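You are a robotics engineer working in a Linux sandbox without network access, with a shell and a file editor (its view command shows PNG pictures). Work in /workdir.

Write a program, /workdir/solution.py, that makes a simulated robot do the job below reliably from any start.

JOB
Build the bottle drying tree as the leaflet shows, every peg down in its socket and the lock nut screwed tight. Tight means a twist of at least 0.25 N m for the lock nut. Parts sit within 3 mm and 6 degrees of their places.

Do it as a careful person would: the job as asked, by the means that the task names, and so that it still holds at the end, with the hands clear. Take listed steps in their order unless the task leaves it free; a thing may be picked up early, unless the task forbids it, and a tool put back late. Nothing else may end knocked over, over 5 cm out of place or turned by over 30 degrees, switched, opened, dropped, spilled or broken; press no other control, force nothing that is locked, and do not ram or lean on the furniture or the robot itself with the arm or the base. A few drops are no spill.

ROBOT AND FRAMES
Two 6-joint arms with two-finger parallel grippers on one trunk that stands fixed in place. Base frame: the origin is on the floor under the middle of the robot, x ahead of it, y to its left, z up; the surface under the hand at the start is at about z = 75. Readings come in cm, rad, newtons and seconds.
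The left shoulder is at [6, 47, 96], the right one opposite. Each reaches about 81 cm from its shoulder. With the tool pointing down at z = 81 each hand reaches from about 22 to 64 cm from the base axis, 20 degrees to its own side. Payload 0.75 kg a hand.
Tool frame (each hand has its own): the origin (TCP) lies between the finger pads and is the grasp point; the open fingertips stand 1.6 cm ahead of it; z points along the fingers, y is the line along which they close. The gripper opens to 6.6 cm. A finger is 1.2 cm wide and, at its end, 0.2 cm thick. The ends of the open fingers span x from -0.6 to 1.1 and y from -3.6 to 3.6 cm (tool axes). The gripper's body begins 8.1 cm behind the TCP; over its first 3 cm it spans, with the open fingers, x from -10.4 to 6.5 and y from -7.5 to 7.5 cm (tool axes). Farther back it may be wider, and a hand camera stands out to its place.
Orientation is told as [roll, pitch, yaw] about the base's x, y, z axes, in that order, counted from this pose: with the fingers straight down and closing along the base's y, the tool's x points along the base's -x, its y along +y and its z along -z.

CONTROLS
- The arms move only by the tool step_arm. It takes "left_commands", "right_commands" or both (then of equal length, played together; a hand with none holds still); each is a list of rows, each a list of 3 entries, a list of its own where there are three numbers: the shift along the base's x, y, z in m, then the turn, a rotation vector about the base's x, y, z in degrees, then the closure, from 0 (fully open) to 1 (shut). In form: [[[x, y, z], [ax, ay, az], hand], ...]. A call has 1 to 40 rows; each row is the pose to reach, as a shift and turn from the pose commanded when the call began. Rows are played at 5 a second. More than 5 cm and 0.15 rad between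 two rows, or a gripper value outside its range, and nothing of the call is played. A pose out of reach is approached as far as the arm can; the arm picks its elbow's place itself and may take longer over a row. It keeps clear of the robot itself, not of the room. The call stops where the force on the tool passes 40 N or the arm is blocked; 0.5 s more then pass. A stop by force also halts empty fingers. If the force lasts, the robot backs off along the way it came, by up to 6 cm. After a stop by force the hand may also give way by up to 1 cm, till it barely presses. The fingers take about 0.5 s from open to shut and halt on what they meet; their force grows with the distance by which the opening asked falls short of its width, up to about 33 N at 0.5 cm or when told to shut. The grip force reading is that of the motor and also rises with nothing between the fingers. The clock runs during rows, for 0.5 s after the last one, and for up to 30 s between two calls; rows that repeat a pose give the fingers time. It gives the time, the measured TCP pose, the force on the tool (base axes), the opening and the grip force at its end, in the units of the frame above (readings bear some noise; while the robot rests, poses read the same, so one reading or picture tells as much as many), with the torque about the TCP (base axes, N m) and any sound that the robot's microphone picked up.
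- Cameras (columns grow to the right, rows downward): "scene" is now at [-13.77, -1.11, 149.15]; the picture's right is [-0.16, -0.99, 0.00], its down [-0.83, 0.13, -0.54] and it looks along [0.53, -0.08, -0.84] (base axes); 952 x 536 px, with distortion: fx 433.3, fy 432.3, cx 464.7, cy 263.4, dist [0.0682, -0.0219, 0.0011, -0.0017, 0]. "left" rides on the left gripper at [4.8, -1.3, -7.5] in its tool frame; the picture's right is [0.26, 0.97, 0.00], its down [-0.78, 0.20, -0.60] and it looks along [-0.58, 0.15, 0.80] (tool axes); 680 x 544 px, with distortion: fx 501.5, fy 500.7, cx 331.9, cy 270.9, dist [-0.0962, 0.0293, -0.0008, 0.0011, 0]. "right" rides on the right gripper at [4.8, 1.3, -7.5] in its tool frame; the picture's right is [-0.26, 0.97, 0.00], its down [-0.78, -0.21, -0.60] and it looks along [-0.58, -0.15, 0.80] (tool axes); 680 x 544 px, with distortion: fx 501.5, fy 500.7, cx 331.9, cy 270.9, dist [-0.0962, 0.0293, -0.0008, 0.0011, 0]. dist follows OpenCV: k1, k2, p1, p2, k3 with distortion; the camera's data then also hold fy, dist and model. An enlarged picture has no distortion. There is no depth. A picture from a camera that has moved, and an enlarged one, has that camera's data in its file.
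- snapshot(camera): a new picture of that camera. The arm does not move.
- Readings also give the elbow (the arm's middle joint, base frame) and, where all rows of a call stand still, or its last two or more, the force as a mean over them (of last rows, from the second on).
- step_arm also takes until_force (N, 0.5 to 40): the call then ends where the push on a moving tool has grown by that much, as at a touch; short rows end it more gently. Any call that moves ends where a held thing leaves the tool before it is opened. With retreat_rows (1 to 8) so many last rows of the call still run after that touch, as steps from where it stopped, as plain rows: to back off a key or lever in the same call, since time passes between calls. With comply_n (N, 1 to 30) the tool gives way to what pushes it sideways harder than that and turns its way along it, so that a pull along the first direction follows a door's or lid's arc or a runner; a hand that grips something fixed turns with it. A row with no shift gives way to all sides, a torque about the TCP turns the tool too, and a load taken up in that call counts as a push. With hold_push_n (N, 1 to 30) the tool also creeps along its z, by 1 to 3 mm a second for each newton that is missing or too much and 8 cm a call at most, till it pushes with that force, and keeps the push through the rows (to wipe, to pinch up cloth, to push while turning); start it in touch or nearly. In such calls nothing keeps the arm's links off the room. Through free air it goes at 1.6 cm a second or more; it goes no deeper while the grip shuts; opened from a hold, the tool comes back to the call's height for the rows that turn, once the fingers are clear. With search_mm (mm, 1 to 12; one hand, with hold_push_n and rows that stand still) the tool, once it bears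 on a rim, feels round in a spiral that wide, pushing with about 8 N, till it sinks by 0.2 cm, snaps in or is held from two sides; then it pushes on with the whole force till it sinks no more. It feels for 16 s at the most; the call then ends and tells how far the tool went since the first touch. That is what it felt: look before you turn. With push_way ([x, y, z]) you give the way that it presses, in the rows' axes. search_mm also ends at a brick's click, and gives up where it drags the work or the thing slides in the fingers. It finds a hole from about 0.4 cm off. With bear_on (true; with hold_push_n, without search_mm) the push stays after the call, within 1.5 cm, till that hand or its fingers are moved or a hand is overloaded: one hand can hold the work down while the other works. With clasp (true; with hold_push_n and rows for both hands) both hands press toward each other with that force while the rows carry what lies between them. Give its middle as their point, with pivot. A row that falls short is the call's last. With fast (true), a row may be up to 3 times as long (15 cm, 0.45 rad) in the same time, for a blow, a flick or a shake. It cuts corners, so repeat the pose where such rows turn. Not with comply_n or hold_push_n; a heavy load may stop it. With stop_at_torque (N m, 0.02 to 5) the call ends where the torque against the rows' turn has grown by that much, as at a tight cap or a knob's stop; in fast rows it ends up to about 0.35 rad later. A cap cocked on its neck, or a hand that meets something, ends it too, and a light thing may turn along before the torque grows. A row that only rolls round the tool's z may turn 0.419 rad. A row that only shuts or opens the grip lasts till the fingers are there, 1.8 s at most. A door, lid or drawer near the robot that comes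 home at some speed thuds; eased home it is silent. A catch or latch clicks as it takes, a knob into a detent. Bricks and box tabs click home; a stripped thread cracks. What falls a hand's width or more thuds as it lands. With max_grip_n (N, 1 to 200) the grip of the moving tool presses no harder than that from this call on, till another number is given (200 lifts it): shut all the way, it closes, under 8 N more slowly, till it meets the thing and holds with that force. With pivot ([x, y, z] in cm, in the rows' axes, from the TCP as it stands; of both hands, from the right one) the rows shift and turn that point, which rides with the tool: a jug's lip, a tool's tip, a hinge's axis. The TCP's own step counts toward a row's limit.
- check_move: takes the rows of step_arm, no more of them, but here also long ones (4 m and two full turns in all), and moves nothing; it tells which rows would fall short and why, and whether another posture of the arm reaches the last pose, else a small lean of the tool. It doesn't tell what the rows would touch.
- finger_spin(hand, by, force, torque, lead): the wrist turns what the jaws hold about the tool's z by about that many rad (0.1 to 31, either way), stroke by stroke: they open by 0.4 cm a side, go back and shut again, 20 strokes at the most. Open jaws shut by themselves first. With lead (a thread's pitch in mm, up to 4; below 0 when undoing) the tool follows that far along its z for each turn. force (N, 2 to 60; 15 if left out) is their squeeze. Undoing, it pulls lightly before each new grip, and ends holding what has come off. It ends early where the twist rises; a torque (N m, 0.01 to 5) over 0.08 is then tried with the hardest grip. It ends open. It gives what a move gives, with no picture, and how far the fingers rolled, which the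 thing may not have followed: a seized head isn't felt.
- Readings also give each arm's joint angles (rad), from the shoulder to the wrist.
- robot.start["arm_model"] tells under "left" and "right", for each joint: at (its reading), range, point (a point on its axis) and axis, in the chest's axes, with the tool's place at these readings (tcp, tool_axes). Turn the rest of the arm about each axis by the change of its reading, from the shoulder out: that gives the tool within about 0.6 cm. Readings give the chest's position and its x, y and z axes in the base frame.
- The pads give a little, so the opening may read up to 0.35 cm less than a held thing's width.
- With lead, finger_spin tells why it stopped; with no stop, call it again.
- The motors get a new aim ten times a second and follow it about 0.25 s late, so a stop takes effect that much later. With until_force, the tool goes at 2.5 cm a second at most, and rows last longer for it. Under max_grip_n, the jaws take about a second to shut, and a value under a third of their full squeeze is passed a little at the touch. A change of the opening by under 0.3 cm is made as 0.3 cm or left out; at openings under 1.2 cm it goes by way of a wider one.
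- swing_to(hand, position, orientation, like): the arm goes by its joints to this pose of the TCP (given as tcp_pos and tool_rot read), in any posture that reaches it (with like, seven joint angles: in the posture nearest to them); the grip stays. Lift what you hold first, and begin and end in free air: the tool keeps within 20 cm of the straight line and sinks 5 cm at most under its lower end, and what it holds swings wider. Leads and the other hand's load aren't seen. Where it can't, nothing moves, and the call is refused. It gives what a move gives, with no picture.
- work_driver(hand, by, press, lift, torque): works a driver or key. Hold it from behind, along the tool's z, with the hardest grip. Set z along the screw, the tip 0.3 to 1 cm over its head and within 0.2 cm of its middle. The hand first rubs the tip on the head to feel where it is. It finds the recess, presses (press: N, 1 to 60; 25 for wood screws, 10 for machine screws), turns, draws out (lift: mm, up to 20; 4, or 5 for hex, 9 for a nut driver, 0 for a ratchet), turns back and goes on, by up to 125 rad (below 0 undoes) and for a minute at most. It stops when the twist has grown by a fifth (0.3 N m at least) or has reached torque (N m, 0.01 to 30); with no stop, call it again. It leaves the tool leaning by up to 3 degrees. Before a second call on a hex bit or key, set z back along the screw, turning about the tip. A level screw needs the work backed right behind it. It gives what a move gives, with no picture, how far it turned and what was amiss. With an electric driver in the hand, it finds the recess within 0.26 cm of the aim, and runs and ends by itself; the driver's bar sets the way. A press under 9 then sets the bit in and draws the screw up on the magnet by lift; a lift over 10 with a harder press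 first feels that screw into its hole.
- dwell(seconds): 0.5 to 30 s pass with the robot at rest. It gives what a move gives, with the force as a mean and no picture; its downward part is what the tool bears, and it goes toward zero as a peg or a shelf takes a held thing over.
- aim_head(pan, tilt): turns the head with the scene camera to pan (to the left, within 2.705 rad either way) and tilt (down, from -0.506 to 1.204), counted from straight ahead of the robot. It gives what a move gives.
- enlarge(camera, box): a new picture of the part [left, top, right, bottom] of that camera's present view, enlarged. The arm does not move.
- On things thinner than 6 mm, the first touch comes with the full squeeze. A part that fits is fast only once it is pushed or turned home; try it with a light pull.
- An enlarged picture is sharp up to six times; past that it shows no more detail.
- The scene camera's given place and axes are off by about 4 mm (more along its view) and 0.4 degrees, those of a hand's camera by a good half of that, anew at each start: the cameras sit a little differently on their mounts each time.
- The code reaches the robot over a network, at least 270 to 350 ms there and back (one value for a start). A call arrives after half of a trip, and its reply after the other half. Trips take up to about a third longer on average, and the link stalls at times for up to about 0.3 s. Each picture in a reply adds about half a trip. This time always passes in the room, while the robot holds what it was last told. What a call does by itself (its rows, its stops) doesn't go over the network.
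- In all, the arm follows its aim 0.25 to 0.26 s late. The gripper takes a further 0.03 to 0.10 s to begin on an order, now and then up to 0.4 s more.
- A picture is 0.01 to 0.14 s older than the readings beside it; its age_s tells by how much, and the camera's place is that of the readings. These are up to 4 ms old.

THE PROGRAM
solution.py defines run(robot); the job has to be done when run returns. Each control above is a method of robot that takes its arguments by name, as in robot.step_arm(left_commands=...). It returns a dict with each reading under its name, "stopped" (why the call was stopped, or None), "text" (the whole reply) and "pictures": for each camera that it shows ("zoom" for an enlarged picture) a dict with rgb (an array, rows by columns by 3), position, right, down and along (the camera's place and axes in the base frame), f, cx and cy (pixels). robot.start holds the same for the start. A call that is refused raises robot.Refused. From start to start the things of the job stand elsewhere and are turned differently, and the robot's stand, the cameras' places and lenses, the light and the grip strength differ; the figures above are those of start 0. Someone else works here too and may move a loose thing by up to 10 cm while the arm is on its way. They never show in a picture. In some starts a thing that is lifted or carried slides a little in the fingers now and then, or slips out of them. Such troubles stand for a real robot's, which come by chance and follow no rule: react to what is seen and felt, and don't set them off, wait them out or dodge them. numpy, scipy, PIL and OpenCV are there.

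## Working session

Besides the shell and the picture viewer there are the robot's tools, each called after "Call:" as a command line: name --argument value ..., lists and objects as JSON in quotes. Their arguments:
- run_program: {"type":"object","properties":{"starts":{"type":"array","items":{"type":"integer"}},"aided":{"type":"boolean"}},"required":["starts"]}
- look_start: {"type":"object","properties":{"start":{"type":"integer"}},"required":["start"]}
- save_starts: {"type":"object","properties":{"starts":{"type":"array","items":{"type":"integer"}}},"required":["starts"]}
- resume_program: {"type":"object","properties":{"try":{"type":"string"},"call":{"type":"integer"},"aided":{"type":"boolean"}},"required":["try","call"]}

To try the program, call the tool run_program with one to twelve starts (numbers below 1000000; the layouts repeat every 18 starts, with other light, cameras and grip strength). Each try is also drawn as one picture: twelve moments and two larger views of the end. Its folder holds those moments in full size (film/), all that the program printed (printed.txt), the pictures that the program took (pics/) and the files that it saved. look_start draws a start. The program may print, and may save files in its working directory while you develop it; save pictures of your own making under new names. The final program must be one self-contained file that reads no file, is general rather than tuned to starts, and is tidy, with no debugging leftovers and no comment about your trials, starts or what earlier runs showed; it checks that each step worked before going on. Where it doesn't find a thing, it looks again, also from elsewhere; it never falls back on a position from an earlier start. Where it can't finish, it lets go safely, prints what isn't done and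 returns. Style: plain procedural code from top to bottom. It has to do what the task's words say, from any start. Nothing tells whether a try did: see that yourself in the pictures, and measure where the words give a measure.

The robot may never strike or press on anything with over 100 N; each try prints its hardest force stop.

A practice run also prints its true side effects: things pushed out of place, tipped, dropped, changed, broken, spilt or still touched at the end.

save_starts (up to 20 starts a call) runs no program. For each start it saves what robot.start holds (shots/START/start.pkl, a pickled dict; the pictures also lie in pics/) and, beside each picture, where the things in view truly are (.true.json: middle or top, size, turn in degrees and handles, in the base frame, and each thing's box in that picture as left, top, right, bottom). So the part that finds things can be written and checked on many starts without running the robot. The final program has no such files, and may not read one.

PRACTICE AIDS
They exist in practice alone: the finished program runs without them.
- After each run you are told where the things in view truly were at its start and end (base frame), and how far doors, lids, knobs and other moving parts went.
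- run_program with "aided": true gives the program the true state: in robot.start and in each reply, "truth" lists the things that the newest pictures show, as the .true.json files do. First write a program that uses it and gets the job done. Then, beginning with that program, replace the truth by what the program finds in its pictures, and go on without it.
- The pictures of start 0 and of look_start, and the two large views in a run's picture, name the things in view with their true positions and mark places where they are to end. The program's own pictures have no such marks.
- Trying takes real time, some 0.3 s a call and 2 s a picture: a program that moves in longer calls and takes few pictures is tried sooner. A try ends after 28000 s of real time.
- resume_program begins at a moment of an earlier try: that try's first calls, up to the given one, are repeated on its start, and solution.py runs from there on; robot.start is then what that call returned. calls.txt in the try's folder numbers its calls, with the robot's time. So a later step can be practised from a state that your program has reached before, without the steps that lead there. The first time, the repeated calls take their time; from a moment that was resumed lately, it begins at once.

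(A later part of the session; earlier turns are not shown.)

```bash
cd /workdir && cat src/60_pegs.py src/70_nut.py src/80_run.py
```

```text
# ---------------------------------------------------------------- turning the base
# The base is too heavy for the grip on its stud to turn it at rest, but turns easily while it is swayed.

STUD_OPENING, STUD_GRIP = 2.6, 21.95
SWAY, SWAY_TURN, SWAY_PUSH, SWAY_LIFT, SWAY_DRIFT = 1.25, 11 * DEG, 4, 6, 0.6
WORKPLACE = np.array([47, -9, BOARD_TOP])


def top_hub(job):
    hubs = [thing for thing in job["all"] if thing["placed"] and thing["kind"] in ("red", "green")]
    return max(hubs, key=lambda hub: pose_of(job, hub)[2, 3])


def turned(job, yaw):
    """The motion of all that turns with the base."""
    return on_post(job, 0, yaw) @ inv(on_post(job, 0))


def plan_turn(job, arm, turn):
    """As much of the turn as the hand can make at a go, and its pose on the stud; None if that is little."""
    tree, plans = [other_arm(job, arm), *group_of(job, job["base"])], []
    among_pegs = surroundings(job, arm, [thing for thing in tree if thing.get("kind") not in PEG_LENGTH])
    beside, foot = surroundings(job, arm, tree), on_post(job, 0)[:3, 3]
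    for part in np.sign(turn) * np.arange(min(abs(turn), 110 * DEG), 14 * DEG, -10 * DEG):
        for tilt, aside in itertools.product(np.arange(25, 61, 5) * DEG, np.arange(-20, 21, 10) * DEG):
            azimuth = heading(foot - shoulder(arm["hand"])) + aside - part / 2
            tool = frame(foot) @ grip_at(STUD_GRIP + 0.9 * np.cos(tilt) + 0.6 * np.sin(tilt), azimuth, tilt)
            stages = [(among_pegs, 0), (among_pegs, part / 3), (beside, part / 2 - aside), (beside, part)]
            rating = min(merit(room, turned(job, yaw) @ tool @ frame(-back * Z), STUD_OPENING, 0.4, 53.5)
                         for room, yaw in stages for back in (0, 5.5))
            plans.append((rating - 0.5 * abs(tilt - 0.8) - 0.5 * abs(aside), len(plans), part, tool))
        if max(plans)[0] > -1.2:
            return max(plans)[2:]
    return max(plans)[2:] if plans and max(plans)[0] > -10 else None


def plan_shift(job, arm):
    """A short shift toward where both arms reach the base well, keeping it on the board and off the other things."""
    room = surroundings(job, arm, [other_arm(job, arm), job["board"], *group_of(job, job["base"])])
    shifts = np.vstack([circle(0 * Z, Z, radius, 16) for radius in (0, 0.8, 1.6, 2.4)])
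    feet = on_post(job, 0)[:3, 3] + shifts
    gaps = np.min(cdist(feet, room["balls"][:, :3]) - room["balls"][:, 3], axis=1) - SIZE["tray_r"]
    overhang = SIZE["tray_r"] - board_margin(job, feet)
    return shifts[np.argmin(np.linalg.norm(feet - WORKPLACE, axis=1) + 3 * (2.5 - gaps).clip(0) + 3 * (overhang + 0.5).clip(0))]


def swing_round(job, arm, turn, shift):
    """Swings the hand round the stud, bearing some of the base's weight and swaying it from side to side."""
    phases = np.arange(10 * round(abs(turn) / SWAY_TURN) + 11) * np.pi / 5
    swell = np.clip(np.minimum(phases, phases[-1] - phases) / np.pi, 0, 1)
    shares = np.cumsum(np.cos(phases - 0.3) ** 2 * (swell > 0.9))
    side, tool = unit(np.cross(Z, on_post(job, 0)[:3, 3] - shoulder(arm["hand"]))), pose_of(job, arm)
    poses = [frame(sway * side + share * (shift - SWAY_DRIFT * side)) @ turned(job, share * turn) @ tool
             for sway, share in zip(SWAY * swell * np.sin(phases), shares / shares[-1])]
    bear(job, arm, poses, swell[:, None] * (np.outer(SWAY_PUSH * np.sign(np.cos(phases)), side) + SWAY_LIFT * Z), PAD)


def find_turn(job, start, turn):
    """Looks by how much of the angle the base has turned from about this pose."""
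    base, view = job["base"], look(job, "left")
    yaws = np.linspace(0, turn, int(abs(turn) / (7 * DEG)) + 2)
    ways = [(start @ spin(Z * yaw), doubt([0.7, 0.7, 0.02], [0.1, 0.1, 3])) for yaw in yaws]
    fix(job, [view], base, job["board"], *best_of(job, view, base, job["board"], ways)[1:])
    check(observe(job, ["right", "scene"], [base, top_hub(job)], on_post(job, 10)[:3, 3], 16), "the base is not seen after its turn")


def turn_base(job, arm, turn, tool):
    base = job["base"]
    watch(job, other_arm(job, arm), on_post(job, stack_top(job) - 2)[:3, 3], 36)
    approach(job, arm, base, inv(on_post(job, 0)) @ tool, STUD_OPENING, ["right", "left"])
    try:
        set_grip(job, arm, 0)
        check(grips(arm, base), "the fingers have missed the stud")
        before = place(pose_of(job, arm), PAD)
        swing_round(job, arm, turn, plan_shift(job, arm))
        shift = (place(pose_of(job, arm), PAD) - before) * [1, 1, 0]
    finally:
        set_grip(job, arm, STUD_OPENING)
        go(job, arm, pose_of(job, arm) @ frame(-5.5 * Z), free=False)
    find_turn(job, frame(shift) @ on_post(job, 0), turn)


# ---------------------------------------------------------------- pegs

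PEG_DEPTH, PEG_DROOP, PEG_OPENING, PEG_ASIDE = 2.3, 2.3 * DEG, 3.0, 33 * DEG


def in_socket(job, hub, index, height, yaw=0.0):
    """A peg's pose with its end this far out of the socket's mouth."""
    return pose_of(job, hub) @ socket_pose(hub["kind"], index) @ frame(height * Z, rot(Z * yaw))


def seated(job, hub, index, yaw):
    """A peg's pose once it is let go at the bottom of its socket."""
    return in_socket(job, hub, index, -PEG_DEPTH) @ spin(Y * PEG_DROOP) @ spin(Z * yaw)


def bearing(job, hub, index):
    """By how much a socket faces past the left shoulder, anticlockwise."""
    ahead = heading(in_socket(job, hub, index, 0)[:3, 2]) - heading(shoulder("left") - on_post(job, 0)[:3, 3])
    return (ahead + PEG_ASIDE) % (2 * np.pi) - PEG_ASIDE


def present_socket(job, hub):
    """Turns the base clockwise till a free socket faces the left arm; gives that socket."""
    arm, filled = job["arms"]["right"], [peg["socket"] for peg in job["all"] if peg["parent"] is hub and peg["placed"]]
    for _ in range(8):
        ahead, index = min((bearing(job, hub, index), index) for index in range(4) if index not in filled)
        plan = plan_turn(job, arm, -1.25 * ahead) if ahead > PEG_ASIDE else None
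        if plan is None:
            return index
        turn_base(job, arm, *plan)
    raise Trouble("the base does not turn")


def way_in(job, room, hub, index, grip):
    """The best turn of a peg in this grip about its own axis for going into the socket: a rating and the turn."""
    ways = []
    for yaw in np.arange(0, 360, 15) * DEG:
        tools = [in_socket(job, hub, index, height, yaw) @ grip for height in (-PEG_DEPTH, 2.5)]
        ways.append((min(merit(room, tool, PEG_OPENING) for tool in tools) - 0.5 * abs(tools[0][2, 1]), yaw))
    return max(ways)


def plan_peg(job, arm, kind, hub, index):
    """Chooses a peg and the grip on it."""
    room, plans = surroundings(job, arm, [other_arm(job, arm)]), []
    for tilt in np.arange(0, 31, 5) * DEG:
        entry = way_in(job, room, hub, index, grip_at(PEG_LENGTH[kind] - 1.2, 0, tilt))[0]
        for peg in job["things"]:
            if peg["kind"] == kind and not peg["placed"]:
                pose = pose_of(job, peg)
                for turn in np.arange(-40, 41, 20) * DEG:
                    azimuth = heading(pose[:3, 3] - shoulder(arm["hand"])) + turn - heading(pose[:3, 0])
                    grip = grip_at(PEG_LENGTH[kind] - 1.2, azimuth, tilt)
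                    rating = min(merit(room, pose @ grip @ frame(-back * Z), PEG_OPENING) for back in (0, 5.5))
                    plans.append((rating + entry - 3 * tilt - 0.3 * abs(turn), len(plans), peg, grip))
    check(plans and max(plans)[0] > -20, f"no {NAME[kind]} is found within reach")
    return max(plans)[2:]


def put_peg(job, kind):
    arm, hub = job["arms"]["left"], top_hub(job)
    index = present_socket(job, hub)
    watch(job, other_arm(job, arm), in_socket(job, hub, index, 2)[:3, 3], 30)
    if held_by(job, arm) is None:
        pick(job, arm, *plan_peg(job, arm, kind, hub, index), PEG_OPENING)
    peg = held_by(job, arm)
    peg["socket"], yaw = index, way_in(job, surroundings(job, arm, [other_arm(job, arm)]), hub, index, grip_of(job, arm, peg))[1]
    travel(job, arm, in_socket(job, hub, index, 2.0, yaw) @ grip_of(job, arm, peg))
    watch(job, other_arm(job, arm), in_socket(job, hub, index, 2)[:3, 3], 30)
    for _ in range(3):
        for height in (1.0, 0.4):
            look_at_held(job, arm, peg)
            hover(job, arm, peg, in_socket(job, hub, index, height, yaw))
        go(job, arm, in_socket(job, hub, index, -1.2, yaw) @ grip_of(job, arm, peg), 0.35, free=False)
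        jostle(job, hub, 0.1, 1)
        look_at_held(job, arm, peg)
        end = place(inv(in_socket(job, hub, index, 0)), pose_of(job, peg)[:3, 3])
        if norm(end[:2]) < 0.6 and end[2] < -0.65:
            return seat_peg(job, arm, peg, hub, yaw)
        go(job, arm, in_socket(job, hub, index, 2.0, yaw) @ grip_of(job, arm, peg), free=False)
        jostle(job, hub, 0.3, 3)
    raise Trouble("the peg does not go into its socket")


def seat_peg(job, arm, peg, hub, yaw):
    """Pushes the peg to the bottom of its socket, lets go and looks whether it is down."""
    index, grip = peg["socket"], grip_of(job, arm, peg)
    peg["haunts"].append(haunt(job, hub, seated(job, hub, index, yaw), True))
    for attempt in range(3):
        if attempt:
            approach(job, arm, peg, grip, PEG_OPENING, ["left", "right"])
            shut_on(job, arm, peg)
        go(job, arm, in_socket(job, hub, index, -PEG_DEPTH - 0.15 - 0.4 * attempt, yaw) @ grip_of(job, arm, peg), 0.25, free=False)
        set_grip(job, arm, PEG_OPENING)
        attach(job, peg, hub, seated(job, hub, index, yaw), doubt([0.03, 0.03, 0.5], [1.2, 1.2, 0.01]))
        go(job, arm, pose_of(job, arm) @ frame(-4 * Z))
        jostle(job, hub)
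        if not observe(job, ["left", "right"], [peg]):
            set_lost(job, peg, True)
            raise Trouble("the peg is not seen in its socket")
        if height_over(job, peg, in_socket(job, hub, index, -PEG_DEPTH)) < 0.25:
            peg["placed"] = True
            return
    raise Trouble("the peg does not go down in its socket")


# ---------------------------------------------------------------- the lock nut
# The hand swings round the stud, so that its fingers turn the nut about the stud's axis.

NUT_GRIP, NUT_OPENING, NUT_TWIST = 2.35, 5.7, 0.25


def nut_tool(job, height, azimuth, tilt):
    """The tool's pose on the nut at this height on the stud; the azimuth counts from the robot's x."""
    return frame(on_post(job, height)[:3, 3]) @ grip_at(NUT_GRIP, azimuth, tilt)


def stroke_range(job, room, height, tilt):
    """The azimuths between which the hand can swing round the stud, first the one from which it tightens."""
    ends = [heading(on_post(job, 0)[:3, 3] - shoulder(room["hand"]))] * 2
    for side, step in enumerate((5 * DEG, -5 * DEG)):
        for _ in range(12):
            tool = nut_tool(job, height, ends[side] + step, tilt)
            reach = min(ease(room["hand"], pose) for pose in (tool, frame(2 * Z) @ tool, tool @ frame(-5 * Z)))
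            if reach < 0.1 or clearance(room, tool, NUT_OPENING) < 0.4:
                break
            ends[side] += step
    return ends


def plan_nut(job, nut):
    """Chooses the arm and the grip with which the nut is set on the stud and given its first turn."""
    plans = []
    for arm, tilt in itertools.product(job["arms"].values(), np.arange(10, 61, 5) * DEG):
        room, pose = surroundings(job, arm), pose_of(job, nut)
        first, last = stroke_range(job, room, SIZE["stud_h"] - 0.3, tilt)
        for azimuth in np.arange(0, 360, 15) * DEG:
            grip = grip_at(NUT_GRIP, azimuth, tilt)
            rating = min(merit(room, pose @ grip @ frame(-back * Z), OPENING) for back in (0, 5.5))
            plans.append((rating + 2 * (first - last) - abs(tilt - 0.7) - 20 * (first - last < 0.5), len(plans), arm, nut, grip))
    check(max(plans)[0] > -10, "the lock nut is out of reach")
    return max(plans)[2:]


def nut_height(job):
    return height_over(job, job["nut"], on_post(job, 0))


def on_stud(job, nut, depth):
    """Whether the nut sits square on the stud, and at least that far down from its tip."""
    pose = inv(on_post(job, SIZE["stud_h"])) @ pose_of(job, nut)
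    return norm(pose[:2, 3]) < 0.2 and pose[2, 3] < -depth and angle(pose[:3, 2], Z) < 5 * DEG


def put_nut(job):
    nut, tip = job["nut"], SIZE["stud_h"]
    check(not nut["lost"], "the lock nut is not found")
    if "hand" not in nut["parent"]:
        rest(job)
        pick(job, *plan_nut(job, nut), OPENING)
    arm = nut["parent"]
    grip = grip_of(job, arm, nut)
    first, last = stroke_range(job, surroundings(job, arm), tip - 0.3, angle(grip[:3, 2], -Z))
    yaw = first - heading(-grip[:3, 0]) - heading(on_post(job, 0)[:3, 0])
    nut["haunts"].append(haunt(job, job["base"], on_post(job, tip - 0.25), True))
    for _ in range(3):
        travel(job, arm, on_post(job, tip + 1.5, yaw) @ grip_of(job, arm, nut))
        watch(job, other_arm(job, arm), on_post(job, tip)[:3, 3], 30)
        for height in (0.5, 0.3):
            look_at_held(job, arm, nut)
            hover(job, arm, nut, on_post(job, tip + height, yaw))
        press(job, arm, nut, [on_post(job, tip, yaw)] * 6, range(1, 7))
        yaws = np.linspace(yaw, yaw - first + last, 26)
        press(job, arm, nut, [on_post(job, tip - 0.1, turn) for turn in yaws], [4] * len(yaws))
        jostle(job, job["base"])
        look_at_held(job, arm, nut)
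        if on_stud(job, nut, 0.12):
            height = nut_height(job)
            press(job, arm, nut, [on_post(job, height, yaws[-1])] * 2, [0, 0])
            set_grip(job, arm, NUT_OPENING)
            attach(job, nut, job["base"], on_post(job, height), doubt([0.05, 0.05, 0.2], [2, 2, 0.1]))
            nut["placed"] = True
            return go(job, arm, pose_of(job, arm) @ frame(-5 * Z))
        go(job, arm, on_post(job, tip + 1.5, yaws[-1]) @ grip_of(job, arm, nut), free=False)
    raise Trouble("the lock nut does not take on its thread")


def plan_strokes(job):
    """The arm, the tilt and the azimuths of the longest stroke that can be made on the nut all the way down."""
    plans = []
    for arm, tilt in itertools.product(job["arms"].values(), np.arange(10, 66, 5) * DEG):
        room = surroundings(job, arm, [job["nut"]])
        firsts, lasts = zip(*[stroke_range(job, room, height, tilt) for height in (stack_top(job), SIZE["stud_h"])])
        first, last = min(firsts), max(lasts)
        plans.append((first - last - 0.5 * abs(tilt - 0.7), len(plans), arm, tilt, np.linspace(first, last, 33)))
    check(max(plans)[0] > 0, "the lock nut is out of reach")
    return max(plans)[2:]


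def begin_stroke(job, arm, tilt, azimuths):
    """Swings the open fingers back, looks at the nut and sets them round it; gives the stroke's poses."""
    nut, now = job["nut"], heading(pose_of(job, arm)[:3, 2])
    back = np.linspace(now, azimuths[0], int(abs(azimuths[0] - now) / (8 * DEG)) + 2)
    glide(job, arm, [backward(arm["hand"], nut_tool(job, nut_height(job), azimuth, tilt)) for azimuth in back])
    loosen(job, nut, doubt([0.02, 0.02, 0.1], [0.5, 0.5, 0.1]))
    jostle(job, nut, 0.2, 4)
    check(observe(job, ["left", "right"], [nut]) and on_stud(job, nut, 0.1), "the lock nut is not seen on the stud")
    poses = [nut_tool(job, nut_height(job), azimuth, tilt) for azimuth in azimuths]
    settle(job, arm, poses[0], 0.15, PAD, 2)
    return poses[1:]


def grip_nut(job, arm):
    set_grip(job, arm, 0)
    check(grips(arm, job["nut"]), "the fingers have missed the lock nut")


def twists_along(job, arm, poses):
    """Follows the poses a few at a time, and yields the twist that is read after each few."""
    for few in np.array_split(poses, 8):
        bear(job, arm, few, 0 * Z, PAD)
        yield job["reply"][arm["hand"] + "_moment"][2]


def run_nut_down(job, arm, tilt, azimuths):
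    """Turns the nut in whole strokes till it is almost on the stack; gives the poses of the next stroke."""
    for _ in range(45):
        poses = begin_stroke(job, arm, tilt, azimuths)
        if nut_height(job) < stack_top(job) + 0.17:
            return poses
        grip_nut(job, arm)
        bear(job, arm, poses, -2 * Z * (nut_height(job) > SIZE["stud_h"] - 0.45), PAD)
        set_grip(job, arm, NUT_OPENING)
    raise Trouble("the lock nut does not go down")


def tighten_nut(job):
    """Screws the nut down till the twist has stayed well above the arm's own friction for a while."""
    rest(job)
    arm, tilt, azimuths = plan_strokes(job)
    watch(job, other_arm(job, arm), on_post(job, SIZE["stud_h"])[:3, 3], 32)
    set_grip(job, arm, NUT_OPENING)
    travel(job, arm, nut_tool(job, nut_height(job), azimuths[0], tilt) @ frame(-4 * Z))
    go(job, arm, nut_tool(job, nut_height(job), azimuths[0], tilt))
    frictions = list(twists_along(job, arm, run_nut_down(job, arm, tilt, azimuths)))
    twists = [0.0] * 8
    for _ in range(8):
        poses = begin_stroke(job, arm, tilt, azimuths)
        grip_nut(job, arm)
        for twist, friction in zip(twists_along(job, arm, poses), frictions):
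            twists.append(twist - friction)
            job["tight"] = np.mean(twists[-3:]) > 1.4 * NUT_TWIST or np.mean(twists[-8:]) > NUT_TWIST
            if job["tight"]:
                break
        set_grip(job, arm, NUT_OPENING)
        if job["tight"]:
            return go(job, arm, pose_of(job, arm) @ frame(-7 * Z))
    raise Trouble("the lock nut does not get tight")


# ---------------------------------------------------------------- the whole job

ORDER = ["ring", "red", *["long"] * 4, "ring", "green", *["long"] * 4, "ring", "red", *["short"] * 4, "nut"]


def progress(job):
    return sum(thing["placed"] for thing in job["all"])


def free_hands(job):
    """Opens each hand that holds no loose part."""
    for arm in job["arms"].values():
        part = held_by(job, arm)
        if part is not None and not grips(arm, part):
            set_lost(job, part, True)
        if arm["closure"] == 1:
            width = 0 if held_by(job, arm) is not None else min(arm["width"] + 1.4, OPENING)
            set_grip(job, arm, width, max_grip_n=FULL_GRIP)


def regain(job):
    """Clears the view and finds all things that stand on the board anew."""
    free_hands(job)
    rest(job)
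    for thing in job["things"]:
        if thing["parent"] is job["board"] and is_needed(job, thing):
            mislay(job, thing)
    hunt(job)


def next_step(job, after_trouble):
    if job["board"]["lost"]:
        survey(job)
    elif after_trouble:
        regain(job)
    check(not job["base"]["lost"], "the base is not found")
    for arm in job["arms"].values():
        if not arm["calibrated"]:
            calibrate(job, arm)
    if missing(job) and progress(job) == 0 and not after_trouble:
        hunt(job)
    kind = ORDER[progress(job)] if progress(job) < len(ORDER) else None
    if kind in THICKNESS:
        put_sleeve(job, kind)
    elif kind in PEG_LENGTH:
        put_peg(job, kind)
    elif kind == "nut":
        put_nut(job)
    else:
        tighten_nut(job)


def leave(job):
    """Sets down what is held and takes the hands away."""
    free_hands(job)
    for arm in job["arms"].values():
        if held_by(job, arm) is not None:
            put_back(job, arm)
    rest(job)


def run(robot):
    job, troubles, after_trouble = new_job(robot), [], False
    while not job["tight"] and troubles.count(progress(job)) < 5:
        try:
            next_step(job, after_trouble)
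            after_trouble = False
        except (Trouble, robot.Refused) as trouble:
            print(f"Step {progress(job) + 1}: {trouble}.")
            troubles.append(progress(job))
            after_trouble = True
    try:
        leave(job)
    except (Trouble, robot.Refused) as trouble:
        print(f"The hands are not clear: {trouble}.")
    left_out = [NAME[kind] for kind in ORDER[progress(job):]]
    if left_out:
        print("Not fitted: " + ", ".join(left_out) + ".")
    print("The tree is built and its lock nut is tight." if job["tight"] else "The lock nut is not tight.")
```

```bash
cd /workdir && for s in 43 47 50 51 52 53 37 38 41 42 49 45; do echo "== $s"; grep -E "TROUBLE|REJECTED|PLAN_NUT" runs/028_start$s/log.txt | cut -c1-170 | head -12; grep TWIST runs/028_start$s/log.txt | awk '{printf "%s ", $(NF-4)}'; echo; grep BEGIN_STROKE runs/028_start$s/log.txt | sed 's/.*BEGIN_STROKE//' | awk '{printf "%s ", $2}'; echo; done
```

```text
== 43
[ 1566  4191]   REJECTED
[ 1724  4702] PLAN_NUT right nut [29.65  3.28 76.24] az 120 tilt 30 cpu 0.3
[ 1736  4726]   REJECTED
[ 1736  4730]   REJECTED
[ 1744  4743] TROUBLE Trouble('the lock nut is not where it was')
[ 1752  4767] PLAN_NUT right nut [36.64  6.5  76.23] az 30 tilt 35 cpu 0.2
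0.23 0.22 0.15 0.02 0.11 0.23 0.22 0.25 0.27 0.22 0.20 0.04 0.20 0.24 0.17 0.28 0.26 0.25 0.20 0.02 0.18 0.20 0.29 0.33 0.53 1.01 
22.85 22.78 22.71 22.64 22.57 22.51 22.44 22.37 22.30 22.23 22.20 22.15 22.08 22.04 21.97 21.90 21.90 21.83 21.77 
== 47
[   78   112]   REJECTED
[   90   125] TROUBLE Trouble('the fingers have missed the spacer ring')
[ 1969  5319] PLAN_NUT right nut [35.83 16.45 76.33] az 45 tilt 50 cpu 0.2
0.23 0.03 0.14 0.00 0.13 0.08 0.23 0.26 0.30 0.30 0.18 0.06 0.16 0.24 0.24 0.26 0.32 0.25 0.20 0.02 0.16 0.28 0.33 0.30 0.30 0.24 0.17 -0.02 0.16 0.22 0.31 0.59 0.85 1.02 
22.82 22.76 22.70 22.63 22.56 22.49 22.43 22.37 22.30 22.25 22.18 22.12 22.05 21.98 21.92 21.91 21.85 21.79 21.73 
== 50
[ 1579  4275]   REJECTED
[ 1849  5164] PLAN_NUT right nut [28.05  2.46 76.14] az 120 tilt 25 cpu 0.2
0.19 0.21 0.09 -0.02 0.06 0.11 0.04 0.21 0.26 0.21 0.14 0.05 0.13 0.17 0.20 0.28 0.24 0.22 0.13 0.05 0.11 0.18 0.23 0.23 0.20 0.20 0.13 0.04 0.14 0.21 0.20 0.26 0.29 0.21 0.08 0.01 0.15 0.18 0.24 0.42 0.85 
22.83 22.75 22.69 22.62 22.55 22.48 22.42 22.35 22.29 22.22 22.16 22.09 22.03 21.96 21.97 21.90 21.83 21.77 21.72 
== 51
[ 1735  4622] PLAN_NUT left nut [42.96 13.87 76.33] az -0 tilt 55 cpu 0.2
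0.23 0.19 0.14 -0.01 0.10 0.19 0.21 0.19 0.23 0.22 0.15 0.05 0.12 0.22 0.23 0.28 0.26 0.23 0.14 0.06 0.15 0.20 0.24 0.25 0.32 0.26 0.27 0.35 0.70 
22.88 22.82 22.75 22.68 22.62 22.55 22.49 22.42 22.35 22.28 22.24 22.17 22.12 22.05 21.98 21.92 21.92 21.86 21.79 
== 52
[ 1298  3371]   REJECTED
[ 1298  3376]   REJECTED
[ 1310  3393] TROUBLE Trouble('the red hub is not where it was')
[ 1880  5084] PLAN_NUT right nut [31.29 -2.81 75.97] az 0 tilt 40 cpu 0.3
0.27 0.22 0.17 0.06 0.08 0.14 0.11 0.20 0.28 0.26 0.20 0.09 0.10 0.24 0.22 0.26 0.24 0.24 0.19 0.06 0.14 0.22 0.22 0.23 0.33 0.26 0.21 0.07 0.13 0.18 0.27 0.62 0.99 
22.87 22.81 22.74 22.67 22.60 22.53 22.47 22.40 22.34 22.29 22.23 22.17 22.10 22.03 21.97 21.97 21.90 21.84 21.79 
== 53
[ 1816  4928] PLAN_NUT right nut [35.26 -8.6  76.3 ] az 1 tilt 40 cpu 0.2
0.23 0.14 0.17 0.04 0.12 0.17 0.22 0.25 0.24 0.24 0.18 0.08 0.15 0.24 0.24 0.31 0.22 0.24 0.14 0.04 0.16 0.22 0.24 0.32 0.23 0.21 0.18 0.06 0.15 0.25 0.31 0.59 1.07 
22.86 22.81 22.74 22.68 22.61 22.55 22.48 22.41 22.34 22.28 22.21 22.14 22.08 22.01 21.93 21.94 21.87 21.81 21.76 
== 37
[ 1680  4523] PLAN_NUT right nut [30.94 12.43 76.01] az 90 tilt 40 cpu 0.2
0.20 0.16 0.07 -0.01 0.15 0.17 0.20 0.01 0.26 0.21 0.20 0.00 0.17 0.18 0.27 0.31 0.25 0.19 0.10 0.06 0.21 0.26 0.26 0.30 0.24 0.24 0.13 0.07 0.19 0.24 0.32 0.57 0.95 
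22.85 22.82 22.74 22.68 22.61 22.55 22.49 22.42 22.35 22.29 22.21 22.15 22.08 22.01 21.95 21.95 21.88 21.82 21.77 
== 38
[   77   109]   REJECTED
[   85   118] TROUBLE Trouble('the fingers have missed the spacer ring')
[ 1163  2783]   REJECTED
[ 1738  4586] PLAN_NUT right nut [39.62  1.1  76.28] az 15 tilt 40 cpu 0.3
0.20 0.21 0.13 -0.03 0.12 0.19 0.18 0.19 0.24 0.20 0.13 0.13 0.15 0.22 0.26 0.35 0.25 0.24 0.21 0.08 0.12 0.23 0.25 0.29 0.29 0.25 0.15 0.06 0.18 0.19 0.29 0.30 0.25 0.24 0.13 0.06 0.15 0.18 0.29 0.49 0.79 1.00 
22.83 22.76 22.69 22.63 22.56 22.49 22.43 22.36 22.29 22.24 22.17 22.09 22.04 21.97 21.96 21.91 21.85 21.77 21.73 
== 41
[   46    75]   REJECTED
[ 1824  5004] PLAN_NUT right nut [29.98  2.86 76.  ] az 0 tilt 30 cpu 0.2
0.29 0.25 0.18 0.06 0.08 0.15 0.19 0.23 0.29 0.30 0.20 0.07 0.12 0.23 0.25 0.26 0.37 0.25 0.21 0.06 0.14 0.21 0.25 0.33 0.32 0.28 0.19 0.11 0.13 0.18 0.28 0.43 1.00 0.72 
22.84 22.78 22.73 22.67 22.61 22.54 22.48 22.41 22.35 22.28 22.21 22.14 22.08 22.01 21.94 21.94 21.88 21.81 21.77 
== 42
[  285   497]   REJECTED
[  759  1644]   REJECTED
[ 1305  3260]   REJECTED
[ 1928  5061] PLAN_NUT right nut [40.41  4.35 76.2 ] az 15 tilt 40 cpu 0.2
0.21 0.17 0.07 0.03 0.05 0.04 0.17 0.17 0.23 0.18 0.12 0.08 0.10 0.17 0.16 0.00 0.17 0.16 0.16 0.09 0.11 0.20 0.20 0.22 0.22 0.19 0.13 0.01 0.09 0.16 0.22 0.25 0.23 0.21 0.04 0.10 0.15 0.16 0.29 0.49 0.66 0.85 
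22.82 22.75 22.69 22.62 22.55 22.49 22.42 22.35 22.28 22.22 22.15 22.08 22.02 21.95 21.97 21.90 21.84 21.77 21.72 
== 49
[ 1923  5259] PLAN_NUT right nut [41.69 10.49 75.95] az 75 tilt 35 cpu 0.2
[ 1928  5267] TROUBLE Trouble('there is no clear way for the right arm')
[ 1928  5283] PLAN_NUT right nut [41.72 10.49 75.95] az 75 tilt 35 cpu 0.2
[ 1937  5295] TROUBLE Trouble('there is no clear way for the right arm')
[ 1937  5309] PLAN_NUT right nut [41.72 10.49 75.95] az 75 tilt 35 cpu 0.2
[ 1946  5321] TROUBLE Trouble('there is no clear way for the right arm')
[ 1946  5335] PLAN_NUT right nut [41.73 10.49 75.95] az 75 tilt 35 cpu 0.2
[ 1956  5348] TROUBLE Trouble('there is no clear way for the right arm')
[ 1956  5365] PLAN_NUT right nut [41.73 10.49 75.95] az 75 tilt 35 cpu 0.2
[ 1965  5379] TROUBLE Trouble('there is no clear way for the right arm')


== 45
[ 1778  4813] PLAN_NUT right nut [29.05 16.12 76.08] az 91 tilt 40 cpu 0.2
0.23 0.16 0.10 -0.01 0.10 0.14 0.15 0.19 0.23 0.21 0.14 0.07 0.17 0.19 0.18 0.25 0.23 0.21 0.13 0.04 0.16 0.19 0.22 0.25 0.24 0.19 0.15 0.06 0.14 0.21 0.23 0.25 0.27 0.21 0.16 0.02 0.17 0.19 0.25 0.39 0.77 1.08 
22.81 22.75 22.68 22.61 22.55 22.48 22.41 22.34 22.27 22.21 22.14 22.08 22.01 21.95 21.95 21.89 21.82 21.75 21.71 
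```

```bash
cd /workdir && ls runs/028_start43/ | head -20; ls runs/028_start43/film; cat runs/028_start43/printed.txt | tail; cat w/mont.py; cat w/debug.py | head -70
```

```text
calls.txt
f001.pkl
f002.pkl
f003.pkl
f004.pkl
f005.pkl
f006.pkl
f007.pkl
f008.pkl
f009.pkl
f010.pkl
f011.pkl
f012.pkl
f013.pkl
f014.pkl
f015.pkl
f016.pkl
f017.pkl
f018.pkl
f019.pkl
00_0s.png
01_61s.png
02_120s.png
03_193s.png
04_308s.png
05_491s.png
06_799s.png
07_990s.png
08_1219s.png
09_1501s.png
10_1856s.png
11_2257s.png
Step 19: the lock nut is not where it was.
The tree is built and its lock nut is tight.
import sys
from PIL import Image, ImageDraw
out=sys.argv[1]; cols=int(sys.argv[2]); sc=float(sys.argv[3]); fs=sys.argv[4:]
ims=[Image.open(f).convert('RGB') for f in fs]
ims=[i.resize((int(i.width*sc),int(i.height*sc)),Image.LANCZOS) for i in ims]
w=max(i.width for i in ims);h=max(i.height for i in ims)
rows=(len(ims)+cols-1)//cols
M=Image.new('RGB',(w*cols,h*rows))
for k,i in enumerate(ims):
    ImageDraw.Draw(i).text((3,3),fs[k].split('/')[-1],fill=(255,255,0))
    M.paste(i,((k%cols)*w,(k//cols)*h))
M.save(out)


# ======== development only
import pickle, time, os
np.set_printoptions(precision=2,suppress=True,linewidth=200)
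LOG=open('log.txt','w'); T0=time.time(); DBG={'n':0,'job':None}
def log(*a):
    j=DBG['job']; print('[%5.0f %5.0f]'%(j['reply']['time_s'] if j else 0,time.time()-T0),*a,file=LOG,flush=True)
_new_job=new_job
def new_job(robot):
    DBG['job']=_new_job(robot); return DBG['job']
def lean(job):
    return {k:v for k,v in job.items() if k not in('robot','overview','reply')}
_look=look; _fit=fit; _observe=observe
def fit(job,views,groups,start=None):
    k={'start':start}
    if not DBG.get('obs'): return _fit(job,views,groups,**k)
    DBG['n']+=start is None; n=DBG['n']; things=[t for g in groups for t in g]
    if start is None: dump('f%03d.pkl'%n,job,views,groups)
    before=[pose_of(job,t) for t in things]; cam=[v['pose'] for v in views]
    r=_fit(job,views,groups,**k); m=job['mean']; job['mean']=r['mean']; follow(job,views); o=[]
    for t,b in zip(things,before):
        if t['seen']>150:
            d=twist_to(b,pose_of(job,t)); o.append('%s %.2f/%d'%(t['kind'],t['match'],t['seen'])+(' d%.2f,%.1f'%(norm(d[:3]),norm(d[3:])/DEG) if norm(d[:3])>.1 or norm(d[3:])>.02 else ''))
    log('fit',n,'surprise %.1f'%r['surprise'],'cam',' '.join('%.2f,%.2f'%(norm(twist_to(c,v['pose'])[:3]),norm(twist_to(c,v['pose'])[3:])/DEG) for c,v in zip(cam,views)),'|',' '.join(o))
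    job['mean']=m; follow(job,views)
    return r
def observe(job,*a,**k):
    DBG['obs']=1
    try: r=_observe(job,*a,**k)
    finally: DBG['obs']=0
    if not r: log('  REJECTED')
    return r
_take_in=take_in
def take_in(job,reply):
    t=reply.get('text','')
    if reply.get('stopped') or 'sound' in t.lower() or 'heard' in t.lower(): log('  REPLY',reply.get('stopped'),[l for l in t.split('\n') if not l.startswith(('left_','right_','chest','head','time'))])
    return _take_in(job,reply)
_play=play; MOT=open('motion.txt','w')
def play(job,arm,aims,**k):
    try: return _play(job,arm,aims,**k)
    finally:
        h=arm['hand']; r=job['reply']
        print(r['time_s'],SIDE[h],int(bool(r['stopped']) or bool(k)),*np.round(np.r_[arm['aim'],arm['read'],arm['ways'],r[h+'_force'],r[h+'_moment'],joint_error(job,arm)],5),file=MOT,flush=True)
def status(job,arm,goal=None,tag=''):
    h=arm['hand']; r=job['reply']; p=pose_of(job,arm)
    log(tag,h,'tcp',p[:3,3],'' if goal is None else 'miss %s %s'%(twist_to(goal,p)[:3],twist_to(goal,p)[3:]/DEG),'F',r[h+'_force'],'M',r[h+'_moment'],'w',arm['width'],'lead',np.round((arm['aim']-arm['read'])*1000).astype(int),''.join('+' if w>0 else '-' for w in arm['ways']))
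def traced(name):
    f=globals()[name]
    def g(job,*a,**k):
        r=f(job,*a,**k); arm=next((x for x in a if isinstance(x,dict) and 'hand' in x),None); goal=next((x for x in a if isinstance(x,np.ndarray) and x.shape==(4,4)),None)
        if arm is not None: status(job,arm,goal,name+('' if r is None else ' %s'%np.round(r,2)))
        return r
    globals()[name]=g
for _n in ('travel','go','settle','set_grip'): traced(_n)
class Counted:
    def __init__(s,robot,n=0): s.r=robot; s.n=n; s.start=robot.start; s.Refused=robot.Refused
    def __getattr__(s,name):
        f=getattr(s.r,name)
        def g(**k):
            s.n+=1; return f(**k)
        return g
_new_job2=new_job
def new_job(robot): return _new_job2(Counted(robot))
START=int(os.getcwd().split('start')[-1].split('_')[0]) if 'start' in os.getcwd() else 0
def wrapf(name,after):
    f=globals()[name]
    def g(job,*a,**k):
        t=time.process_time(); r=f(job,*a,**k); log(name.upper(),after(job,r,*a,**k),'cpu %.1f'%(time.process_time()-t)); return r
    globals()[name]=g
```

```bash
cd /workdir && grep -h REPLY runs/028_start*/log.txt | cut -c1-200 | head; ls runs/028_start43/pics | tail -6; ls runs/028_start43 | grep -v pkl; python -c "
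from PIL import Image
import glob
print([Image.open(f).size for f in sorted(glob.glob('runs/028_start43/film/*'))][-2:])"
```

```text
987_right.json
987_right.png
994_left.json
994_left.png
995_right.json
995_right.png
calls.txt
film
film.png
log.txt
motion.txt
pics
printed.txt
solution.py
[(640, 400), (640, 400)]
```

```bash
cd /workdir && for s in 47 38; do echo "== $s"; grep -B22 -A12 "TROUBLE" runs/028_start$s/log.txt | cut -c1-230 | head -40; done
```

```text
== 47
[   46    70] travel right tcp [ 36.52 -16.36 104.23] miss [-0.02  0.08  0.01] [-0.23 -0.07 -0.17] F [-6.4, -7.2, -2.9] M [-0.14, 0.28, 0.01] w 6.6 lead [ -2  -5 -11   4  -8  -6] ++---+
[   46    73] fit 5 surprise 6.2 cam 0.51,3.50 | base 0.92/3077 d0.45,0.0 nut 0.89/371 d0.34,0.2 red 0.83/963 d0.52,0.2 long 0.92/188 d0.43,0.2 long 0.82/184 d0.43,0.2
[   50    77] travel right tcp [ 30.45  -8.45 100.55] miss [ 0.11  0.09 -0.1 ] [-0.15  0.09  0.08] F [-0.5, 0.5, 4.6] M [-0.27, 0.2, -0.11] w 6.6 lead [  1 -11   6  -1  -7   1] +++--+
[   50    79] fit 6 surprise 1.8 cam 0.15,0.07 | base 0.87/3129 ring 0.99/485 red 0.78/581 green 0.87/206
[   55    83] travel right tcp [ 42.43 -25.29 100.59] miss [ 0.04  0.12 -0.06] [-0.27 -0.17 -0.01] F [11.8, 5.4, 1.3] M [-0.1, 0.02, 0.05] w 6.6 lead [ -8 -38   6  10  -3  -9] --++--
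[   55    87] fit 7 surprise 3.1 cam 0.17,0.30 | base 0.86/3069 d0.17,0.6 red 0.92/933 d0.20,0.1 long 0.84/186 d0.16,0.1 long 0.89/177 d0.16,0.1 long 0.91/168 d0.15,0.1 long 0.71/179 d0.17,0.1 long 0.84/170 d0.17,0.1 long 0.82/162
[   62    92] travel right tcp [ 27.89 -55.88 107.88] miss [-0.11  0.12 -0.12] [0.22 0.32 0.06] F [9.0, -2.5, 4.5] M [-0.06, -0.32, 0.02] w 6.6 lead [ -8 -21   2   0   0   0] --+-++
[   69    98] travel left tcp [ 41.98   4.71 108.18] miss [ 0.14 -0.14  0.17] [-0.32  0.01  0.22] F [-4.7, 7.3, 0.0] M [0.32, 0.19, 0.06] w 6.6 lead [  5  -7  -2  -5 -10   3] ++---+
[   69   100] PLAN_SLEEVE ring [ 35.47 -17.09  75.99] az -52 tilt 60 down [-0.74  1.57  2.15] cpu 1.1
[   71   102] set_grip right tcp [ 27.73 -55.86 107.81]  F [5.0, -1.8, 1.9] M [-0.02, -0.19, 0.01] w 6.6 lead [ -7 -18  -3   2  -2  -1] --+-++
[   78   109] travel right tcp [ 32.26 -13.11  80.58] miss [ 0.07 -0.26  0.08] [ 0.02  0.13 -0.22] F [4.2, 16.2, -8.4] M [-0.31, 0.03, -0.28] w 6.6 lead [ -3 -41  -6  -4   4  -2] --+--+
[   78   112] fit 8 surprise 5.9 cam 0.17,0.36 | base 0.68/209 d0.14,0.1 ring 0.84/345 d0.20,0.1 ring 0.93/519 d0.17,0.2 red 0.89/634 d0.22,0.1 red 0.83/483 d0.16,0.1 green 0.71/276 d0.18,0.1 ring 0.09/770 d0.33,0.1
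[   78   112] fit 8 surprise 9.3 cam 0.17,0.36 | base 0.71/208 d0.15,0.1 ring 0.78/335 d0.23,0.1 ring 0.77/555 d0.19,0.2 red 0.89/632 d0.23,0.1 red 0.83/485 d0.17,0.1 green 0.70/280 d0.19,0.1 ring 0.12/758 d0.44,0.1
[   78   112] fit 8 surprise 9.3 cam 0.17,0.36 | base 0.72/208 d0.15,0.1 ring 0.82/335 d0.22,0.1 ring 0.77/555 d0.19,0.2 red 0.88/631 d0.23,0.1 red 0.83/486 d0.17,0.1 green 0.70/283 d0.19,0.1 ring 0.13/758 d0.44,0.1
[   78   112]   REJECTED
[   78   116] fit 9 surprise 12.8 cam 0.18,0.37 | base 0.74/208 d0.15,0.1 ring 0.87/312 d0.23,0.1 ring 0.77/556 d0.19,0.2 red 0.90/633 d0.23,0.1 red 0.81/496 d0.17,0.1 green 0.68/283 d0.19,0.1 ring 0.49/776 d1.43,5.9
[   78   116] fit 9 surprise 16.4 cam 0.17,0.36 | base 0.74/208 d0.15,0.1 ring 0.96/168 d0.22,0.1 ring 0.77/556 d0.19,0.2 red 0.90/623 d0.23,0.1 red 0.81/496 d0.17,0.1 green 0.69/283 d0.20,0.1 ring 0.57/767 d1.58,4.4
[   82   118] go right tcp [ 33.02 -14.5   80.45] miss [0.13 0.08 0.11] [-0.05  0.02 -0.2 ] F [3.9, 15.1, -7.2] M [-0.32, -0.17, -0.15] w 6.6 lead [ -1 -44   7  -4  -3   3] --+--+
[   82   118] settle 0.19 right tcp [ 33.02 -14.5   80.45] miss [0.13 0.08 0.11] [-0.05  0.02 -0.2 ] F [3.9, 15.1, -7.2] M [-0.32, -0.17, -0.15] w 6.6 lead [ -1 -44   7  -4  -3   3] --+--+
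[   85   120] go right tcp [ 34.18 -16.22  79.17] miss [-0.03 -0.02  0.23] [ 0.17 -0.02 -0.41] F [0.0, 4.0, 3.5] M [-0.28, 0.03, -0.26] w 6.6 lead [-2 -6  6 -8 -6  2] -++--+
[   88   124] settle 0.14 right tcp [ 34.27 -16.16  78.83] miss [ 0.07  0.04 -0.11] [ 0.4  -0.09 -0.13] F [-0.6, -2.6, 2.0] M [0.35, 0.18, 0.09] w 6.6 lead [-1 -9 -8 -6 10 -3] -+--++
[   90   125] set_grip right tcp [ 34.27 -16.17  78.83]  F [-1.6, -1.9, 0.8] M [0.18, 0.06, 0.07] w 0.0 lead [ -1 -10  -8  -5   9  -3] -+--++
[   90   125] TROUBLE Trouble('the fingers have missed the spacer ring')
[   90   125] STEP 1 True
[   91   128] set_grip right tcp [ 34.27 -16.18  78.82]  F [-0.7, -2.1, 2.2] M [0.14, 0.09, 0.04] w 1.4 lead [ -1 -10  -8  -5   9  -3] -+--++
[   98   134] travel left tcp [ 28.16  55.88 107.94] miss [ 0.16 -0.12 -0.06] [-0.18  0.22 -0.3 ] F [9.5, 3.9, 4.9] M [-0.01, -0.08, -0.07] w 6.6 lead [ -8 -27   0   0   5  -5] --+++-
[  105   143] travel right tcp [ 28.08 -55.85 107.94] miss [ 0.08  0.15 -0.06] [0.14 0.32 0.33] F [8.5, -1.9, 4.5] M [-0.25, -0.34, -0.05] w 1.4 lead [ -9 -23   5   4   1  -8] --+++-
[  105   154] find_lost 10 []
[  105   154] HUNT missing [] | base 0.92 [52.5 -5. ] leaflet 0.78 [66.1 -4.9] nut 0.80 [35.9 16.5] ring 0.97 [ 38.9 -29.5] ring 0.97 [ 42. -20.] ring 0.95 [ 37.8 -24.5] red 0.91 [ 43.5 -41.9] red 0.88 [ 59.  -24.5] green 0.89 [ 6
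[  116   161] travel left tcp [ 41.61   4.79 107.97] miss [-0.1  -0.15 -0.08] [ 0.25 -0.12  0.04] F [-9.1, 13.4, -5.1] M [0.22, 0.26, 0.03] w 6.6 lead [ -1  -8  -6   3 -10  -3] ++---+
[  116   162] PLAN_SLEEVE ring [ 38.85 -29.45  76.06] az 88 tilt 55 down [-1.45  0.    5.56] cpu 0.9
[  119   164] set_grip right tcp [ 27.9  -55.8  107.85]  F [5.6, -0.7, 1.3] M [-0.24, -0.29, -0.05] w 6.58 lead [ -5 -18  -2   0   1  -6] --+++-
[  127   170] travel right tcp [ 38.59 -34.52  81.15] miss [-0.15  0.02  0.15] [-0.19 -0.12  0.18] F [-8.2, -0.1, 5.9] M [0.25, 0.15, 0.24] w 6.58 lead [  0   5 -14   9  -1  -9] ++-+--
[  127   174] fit 11 surprise 5.3 cam 0.14,0.26 | base 0.90/1886 nut 0.76/262 ring 0.92/352 ring 0.80/481 red 0.77/302 red 0.85/181 long 0.87/164 long 0.86/153 long 0.91/151 ring 0.80/782
[  130   176] go right tcp [ 38.89 -32.11  79.3 ] miss [ 0.01 -0.01 -0.02] [-0.1  -0.2   0.16] F [-8.3, -0.8, 6.7] M [0.32, 0.16, 0.25] w 6.58 lead [  0   2 -11   9   0  -5] ++-+--
== 38
[   40    61] travel left tcp [ 28.16  56.07 107.98] miss [ 0.16  0.07 -0.02] [ 0.21 -0.2  -0.07] F [10.5, 2.1, 3.7] M [0.2, -0.3, 0.04] w 6.59 lead [ -4 -22   1   3   4   0] --+++-
[   45    67] travel right tcp [ 41.68 -15.46 104.46] miss [-0.   -0.06  0.09] [-0.08 -0.08 -0.18] F [-9.6, -10.0, -4.3] M [-0.18, 0.28, 0.06] w 6.59 lead [  2  -2 -14   1  -6  -2] ++---+
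[   45    70] fit 5 surprise 2.5 cam 0.26,2.38 | base 0.90/3082 d0.16,0.1 ring 0.95/400 d0.17,0.5 long 0.91/187 d0.16,0.1 long 0.92/191 d0.16,0.1
[   49    73] travel right tcp [ 35.85  -7.26 100.76] miss [-0.01 -0.03 -0.04] [-0.02  0.16  0.34] F [0.1, 0.5, 4.6] M [-0.24, 0.2, -0.12] w 6.59 lead [ 4 -2 -1 -6 -3  8] +++--+
[   49    76] fit 6 surprise 3.6 cam 0.23,0.33 | base 0.90/3049 d0.08,2.5 ring 0.96/208 d0.10,0.1 ring 0.98/317
[   54    80] travel right tcp [ 47.09 -24.65 100.77] miss [ 0.02 -0.04 -0.04] [-0.31  0.12 -0.33] F [12.7, 6.6, 1.8] M [-0.15, 0.15, 0.06] w 6.59 lead [ -4 -40   2  10  -5 -13] --++--
[   54    83] fit 7 surprise 4.2 cam 0.04,0.41 | base 0.86/3083 d0.09,2.2 nut 0.90/520 ring 0.89/417 long 0.83/164 long 0.81/172 long 0.76/180 long 0.79/163 long 0.70/171 long 0.74/179 long 0.76/188
[   61    89] travel right tcp [ 27.97 -56.02 108.02] miss [-0.03 -0.02  0.02] [-0.07 -0.09 -0.24] F [10.3, -3.0, 5.8] M [0.02, -0.12, 0.03] w 6.59 lead [ -3 -21   0  -2   3   3] --+-++
[   68    96] travel left tcp [ 45.72   5.2  105.37] miss [-0.05  0.03 -0.14] [0.45 0.21 0.12] F [-11.5, 13.1, -5.4] M [0.12, 0.24, -0.03] w 6.59 lead [  2  -8 -10   0 -12   0] ++---+
[   68    96] PLAN_SLEEVE ring [ 52.53 -29.55  76.18] az -13 tilt 55 down [-1.44  1.57  5.56] cpu 0.7
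[   70    98] set_grip right tcp [ 27.83 -56.03 107.98]  F [6.5, -1.5, 2.1] M [0.01, -0.09, 0.07] w 6.59 lead [  0 -18  -4  -2   1   4] --+-++
[   77   105] travel right tcp [ 47.61 -28.47  81.08] miss [ 0.03 -0.05 -0.06] [ 0.15 -0.09  0.09] F [-8.2, -5.1, 6.8] M [-0.1, -0.17, -0.2] w 6.59 lead [ -1  -3 -13   7   1  -7] -+---+
[   77   108] fit 8 surprise 7.4 cam 0.27,0.30 | ring 0.93/351 d0.38,0.2 ring 0.73/598 d0.34,0.3 red 0.86/839 d0.41,0.2 green 0.90/519 d0.39,0.2 ring 0.11/782 d0.36,0.2
[   77   109] fit 8 surprise 8.2 cam 0.28,0.30 | ring 0.94/352 d0.40,0.2 ring 0.74/598 d0.35,0.3 red 0.86/839 d0.42,0.2 green 0.90/519 d0.40,0.2 ring 0.12/781 d0.41,0.0
[   77   109] fit 8 surprise 8.3 cam 0.28,0.30 | ring 0.95/352 d0.40,0.2 ring 0.74/598 d0.35,0.3 red 0.87/839 d0.42,0.2 green 0.90/519 d0.39,0.2 ring 0.12/782 d0.40,0.1
[   77   109]   REJECTED
[   77   111] fit 9 surprise 19.9 cam 0.26,0.26 | ring 0.93/286 d0.38,0.1 ring 0.63/596 d0.35,0.2 red 0.87/839 d0.39,0.2 green 0.90/519 d0.37,0.3 ring 0.50/718 d1.57,8.5
[   81   114] go right tcp [ 50.21 -30.49  80.83] miss [ 0.   -0.03  0.05] [ 0.1  -0.02 -0.05] F [-1.4, 0.6, -8.8] M [-0.14, -0.27, -0.14] w 6.59 lead [ -1 -38 -14   7   2 -10] ---+--
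[   81   114] settle 0.06 right tcp [ 50.21 -30.49  80.83] miss [ 0.   -0.03  0.05] [ 0.1  -0.02 -0.05] F [-1.4, 0.6, -8.8] M [-0.14, -0.27, -0.14] w 6.59 lead [ -1 -38 -14   7   2 -10] ---+--
[   83   115] go right tcp [ 52.03 -30.71  79.2 ] miss [-0.01  0.04  0.1 ] [ 0.1  -0.08 -0.06] F [-9.4, -4.0, 6.5] M [-0.15, -0.22, -0.21] w 6.59 lead [ -2  -1 -14   1   0  -3] -+---+
[   83   115] settle 0.11 right tcp [ 52.03 -30.71  79.2 ] miss [-0.01  0.04  0.1 ] [ 0.1  -0.08 -0.06] F [-9.4, -4.0, 6.5] M [-0.15, -0.22, -0.21] w 6.59 lead [ -2  -1 -14   1   0  -3] -+---+
[   85   118] set_grip right tcp [ 52.11 -30.75  79.13]  F [-9.2, -3.9, 4.9] M [-0.17, -0.25, -0.09] w 0.0 lead [  2  -2 -12   5   6  -5] -+---+
[   85   118] TROUBLE Trouble('the fingers have missed the spacer ring')
[   85   118] STEP 1 True
[   86   120] set_grip right tcp [ 52.13 -30.77  79.11]  F [-7.7, -6.1, 6.8] M [0.2, 0.24, 0.16] w 1.4 lead [  1  -4 -10   0   3  -1] -+---+
[   93   126] travel left tcp [ 28.    55.94 108.02] miss [ 0.   -0.06  0.02] [ 0.   -0.12  0.02] F [10.1, 3.1, 6.5] M [0.05, -0.27, 0.04] w 6.59 lead [ -5 -19   0   3   3  -2] --+++-
[  101   134] travel right tcp [ 28.14 -55.97 108.01] miss [0.14 0.03 0.01] [ 0.02 -0.06  0.16] F [3.5, -0.5, -6.5] M [-0.19, -0.29, 0.0] w 1.4 lead [ -4 -23 -13   7   4 -10] ---++-
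[  101   145] find_lost 10 []
[  101   145] HUNT missing [] | base 0.89 [57.7 -5.3] leaflet 0.80 [71.2 -5.3] nut 0.80 [39.6  1. ] ring 0.98 [ 60.6 -33.2] ring 0.97 [ 59.6 -21.8] ring 0.96 [ 45.5 -26.3] red 0.89 [ 71.1 -41.3] red 0.87 [ 43.5 -42.2] green 0.88 [
[  112   152] travel left tcp [ 45.61   5.09 105.67] miss [0.02 0.03 0.02] [0.16 0.04 0.09] F [-10.6, 12.2, -4.2] M [0.29, 0.19, 0.0] w 6.59 lead [  2  -9  -8   1 -15  -1] ++---+
[  112   153] PLAN_SLEEVE ring [ 45.54 -26.34  76.33] az -16 tilt 60 down [-0.83  1.57  2.15] cpu 0.9
[  114   156] set_grip right tcp [ 28.16 -55.96 108.3 ]  F [-0.5, 1.1, -2.3] M [-0.15, -0.22, -0.02] w 6.59 lead [ -4 -19  -6   6   1  -9] ---++-
[  121   161] travel right tcp [ 40.33 -25.04  80.77] miss [-0.05 -0.16 -0.07] [-0.46  0.11 -0.18] F [2.1, 1.6, 5.2] M [-0.09, -0.22, -0.19] w 6.59 lead [ 4 -2  4 -4 -2  3] +++--+
[  121   166] fit 11 surprise 3.9 cam 0.10,0.21 | base 0.63/186 ring 0.92/270 ring 0.70/407 red 0.83/592 red 0.93/408 green 0.73/498 d0.11,0.1 ring 0.78/753
[  124   168] go right tcp [ 42.89 -25.73  79.3 ] miss [-0.04 -0.13 -0.03] [-0.34 -0.01  0.28] F [-5.8, -5.2, 7.3] M [-0.16, -0.23, -0.15] w 6.59 lead [ -3  -1 -16   5  -1  -1] -+---+
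```

```bash
cd /workdir && python - <<'E'
from PIL import Image, ImageDraw
import glob,re
ss=[43,47,50,51,52,53,37,38,41,42,49,45]
M=Image.new('RGB',(4*453,3*362))
for k,s in enumerate(ss):
    fs=sorted(glob.glob(f'runs/028_start{s}/pics/*_left.png'),key=lambda f:int(f.split('/')[-1].split('_')[0]))
    im=Image.open(fs[-1]).convert('RGB').resize((453,362),Image.LANCZOS)
    ImageDraw.Draw(im).text((3,3),str(s),fill=(255,255,0)); M.paste(im,(k%4*453,k//4*362))
M.save('w/a.png')
E
```

```text
(no output)
```

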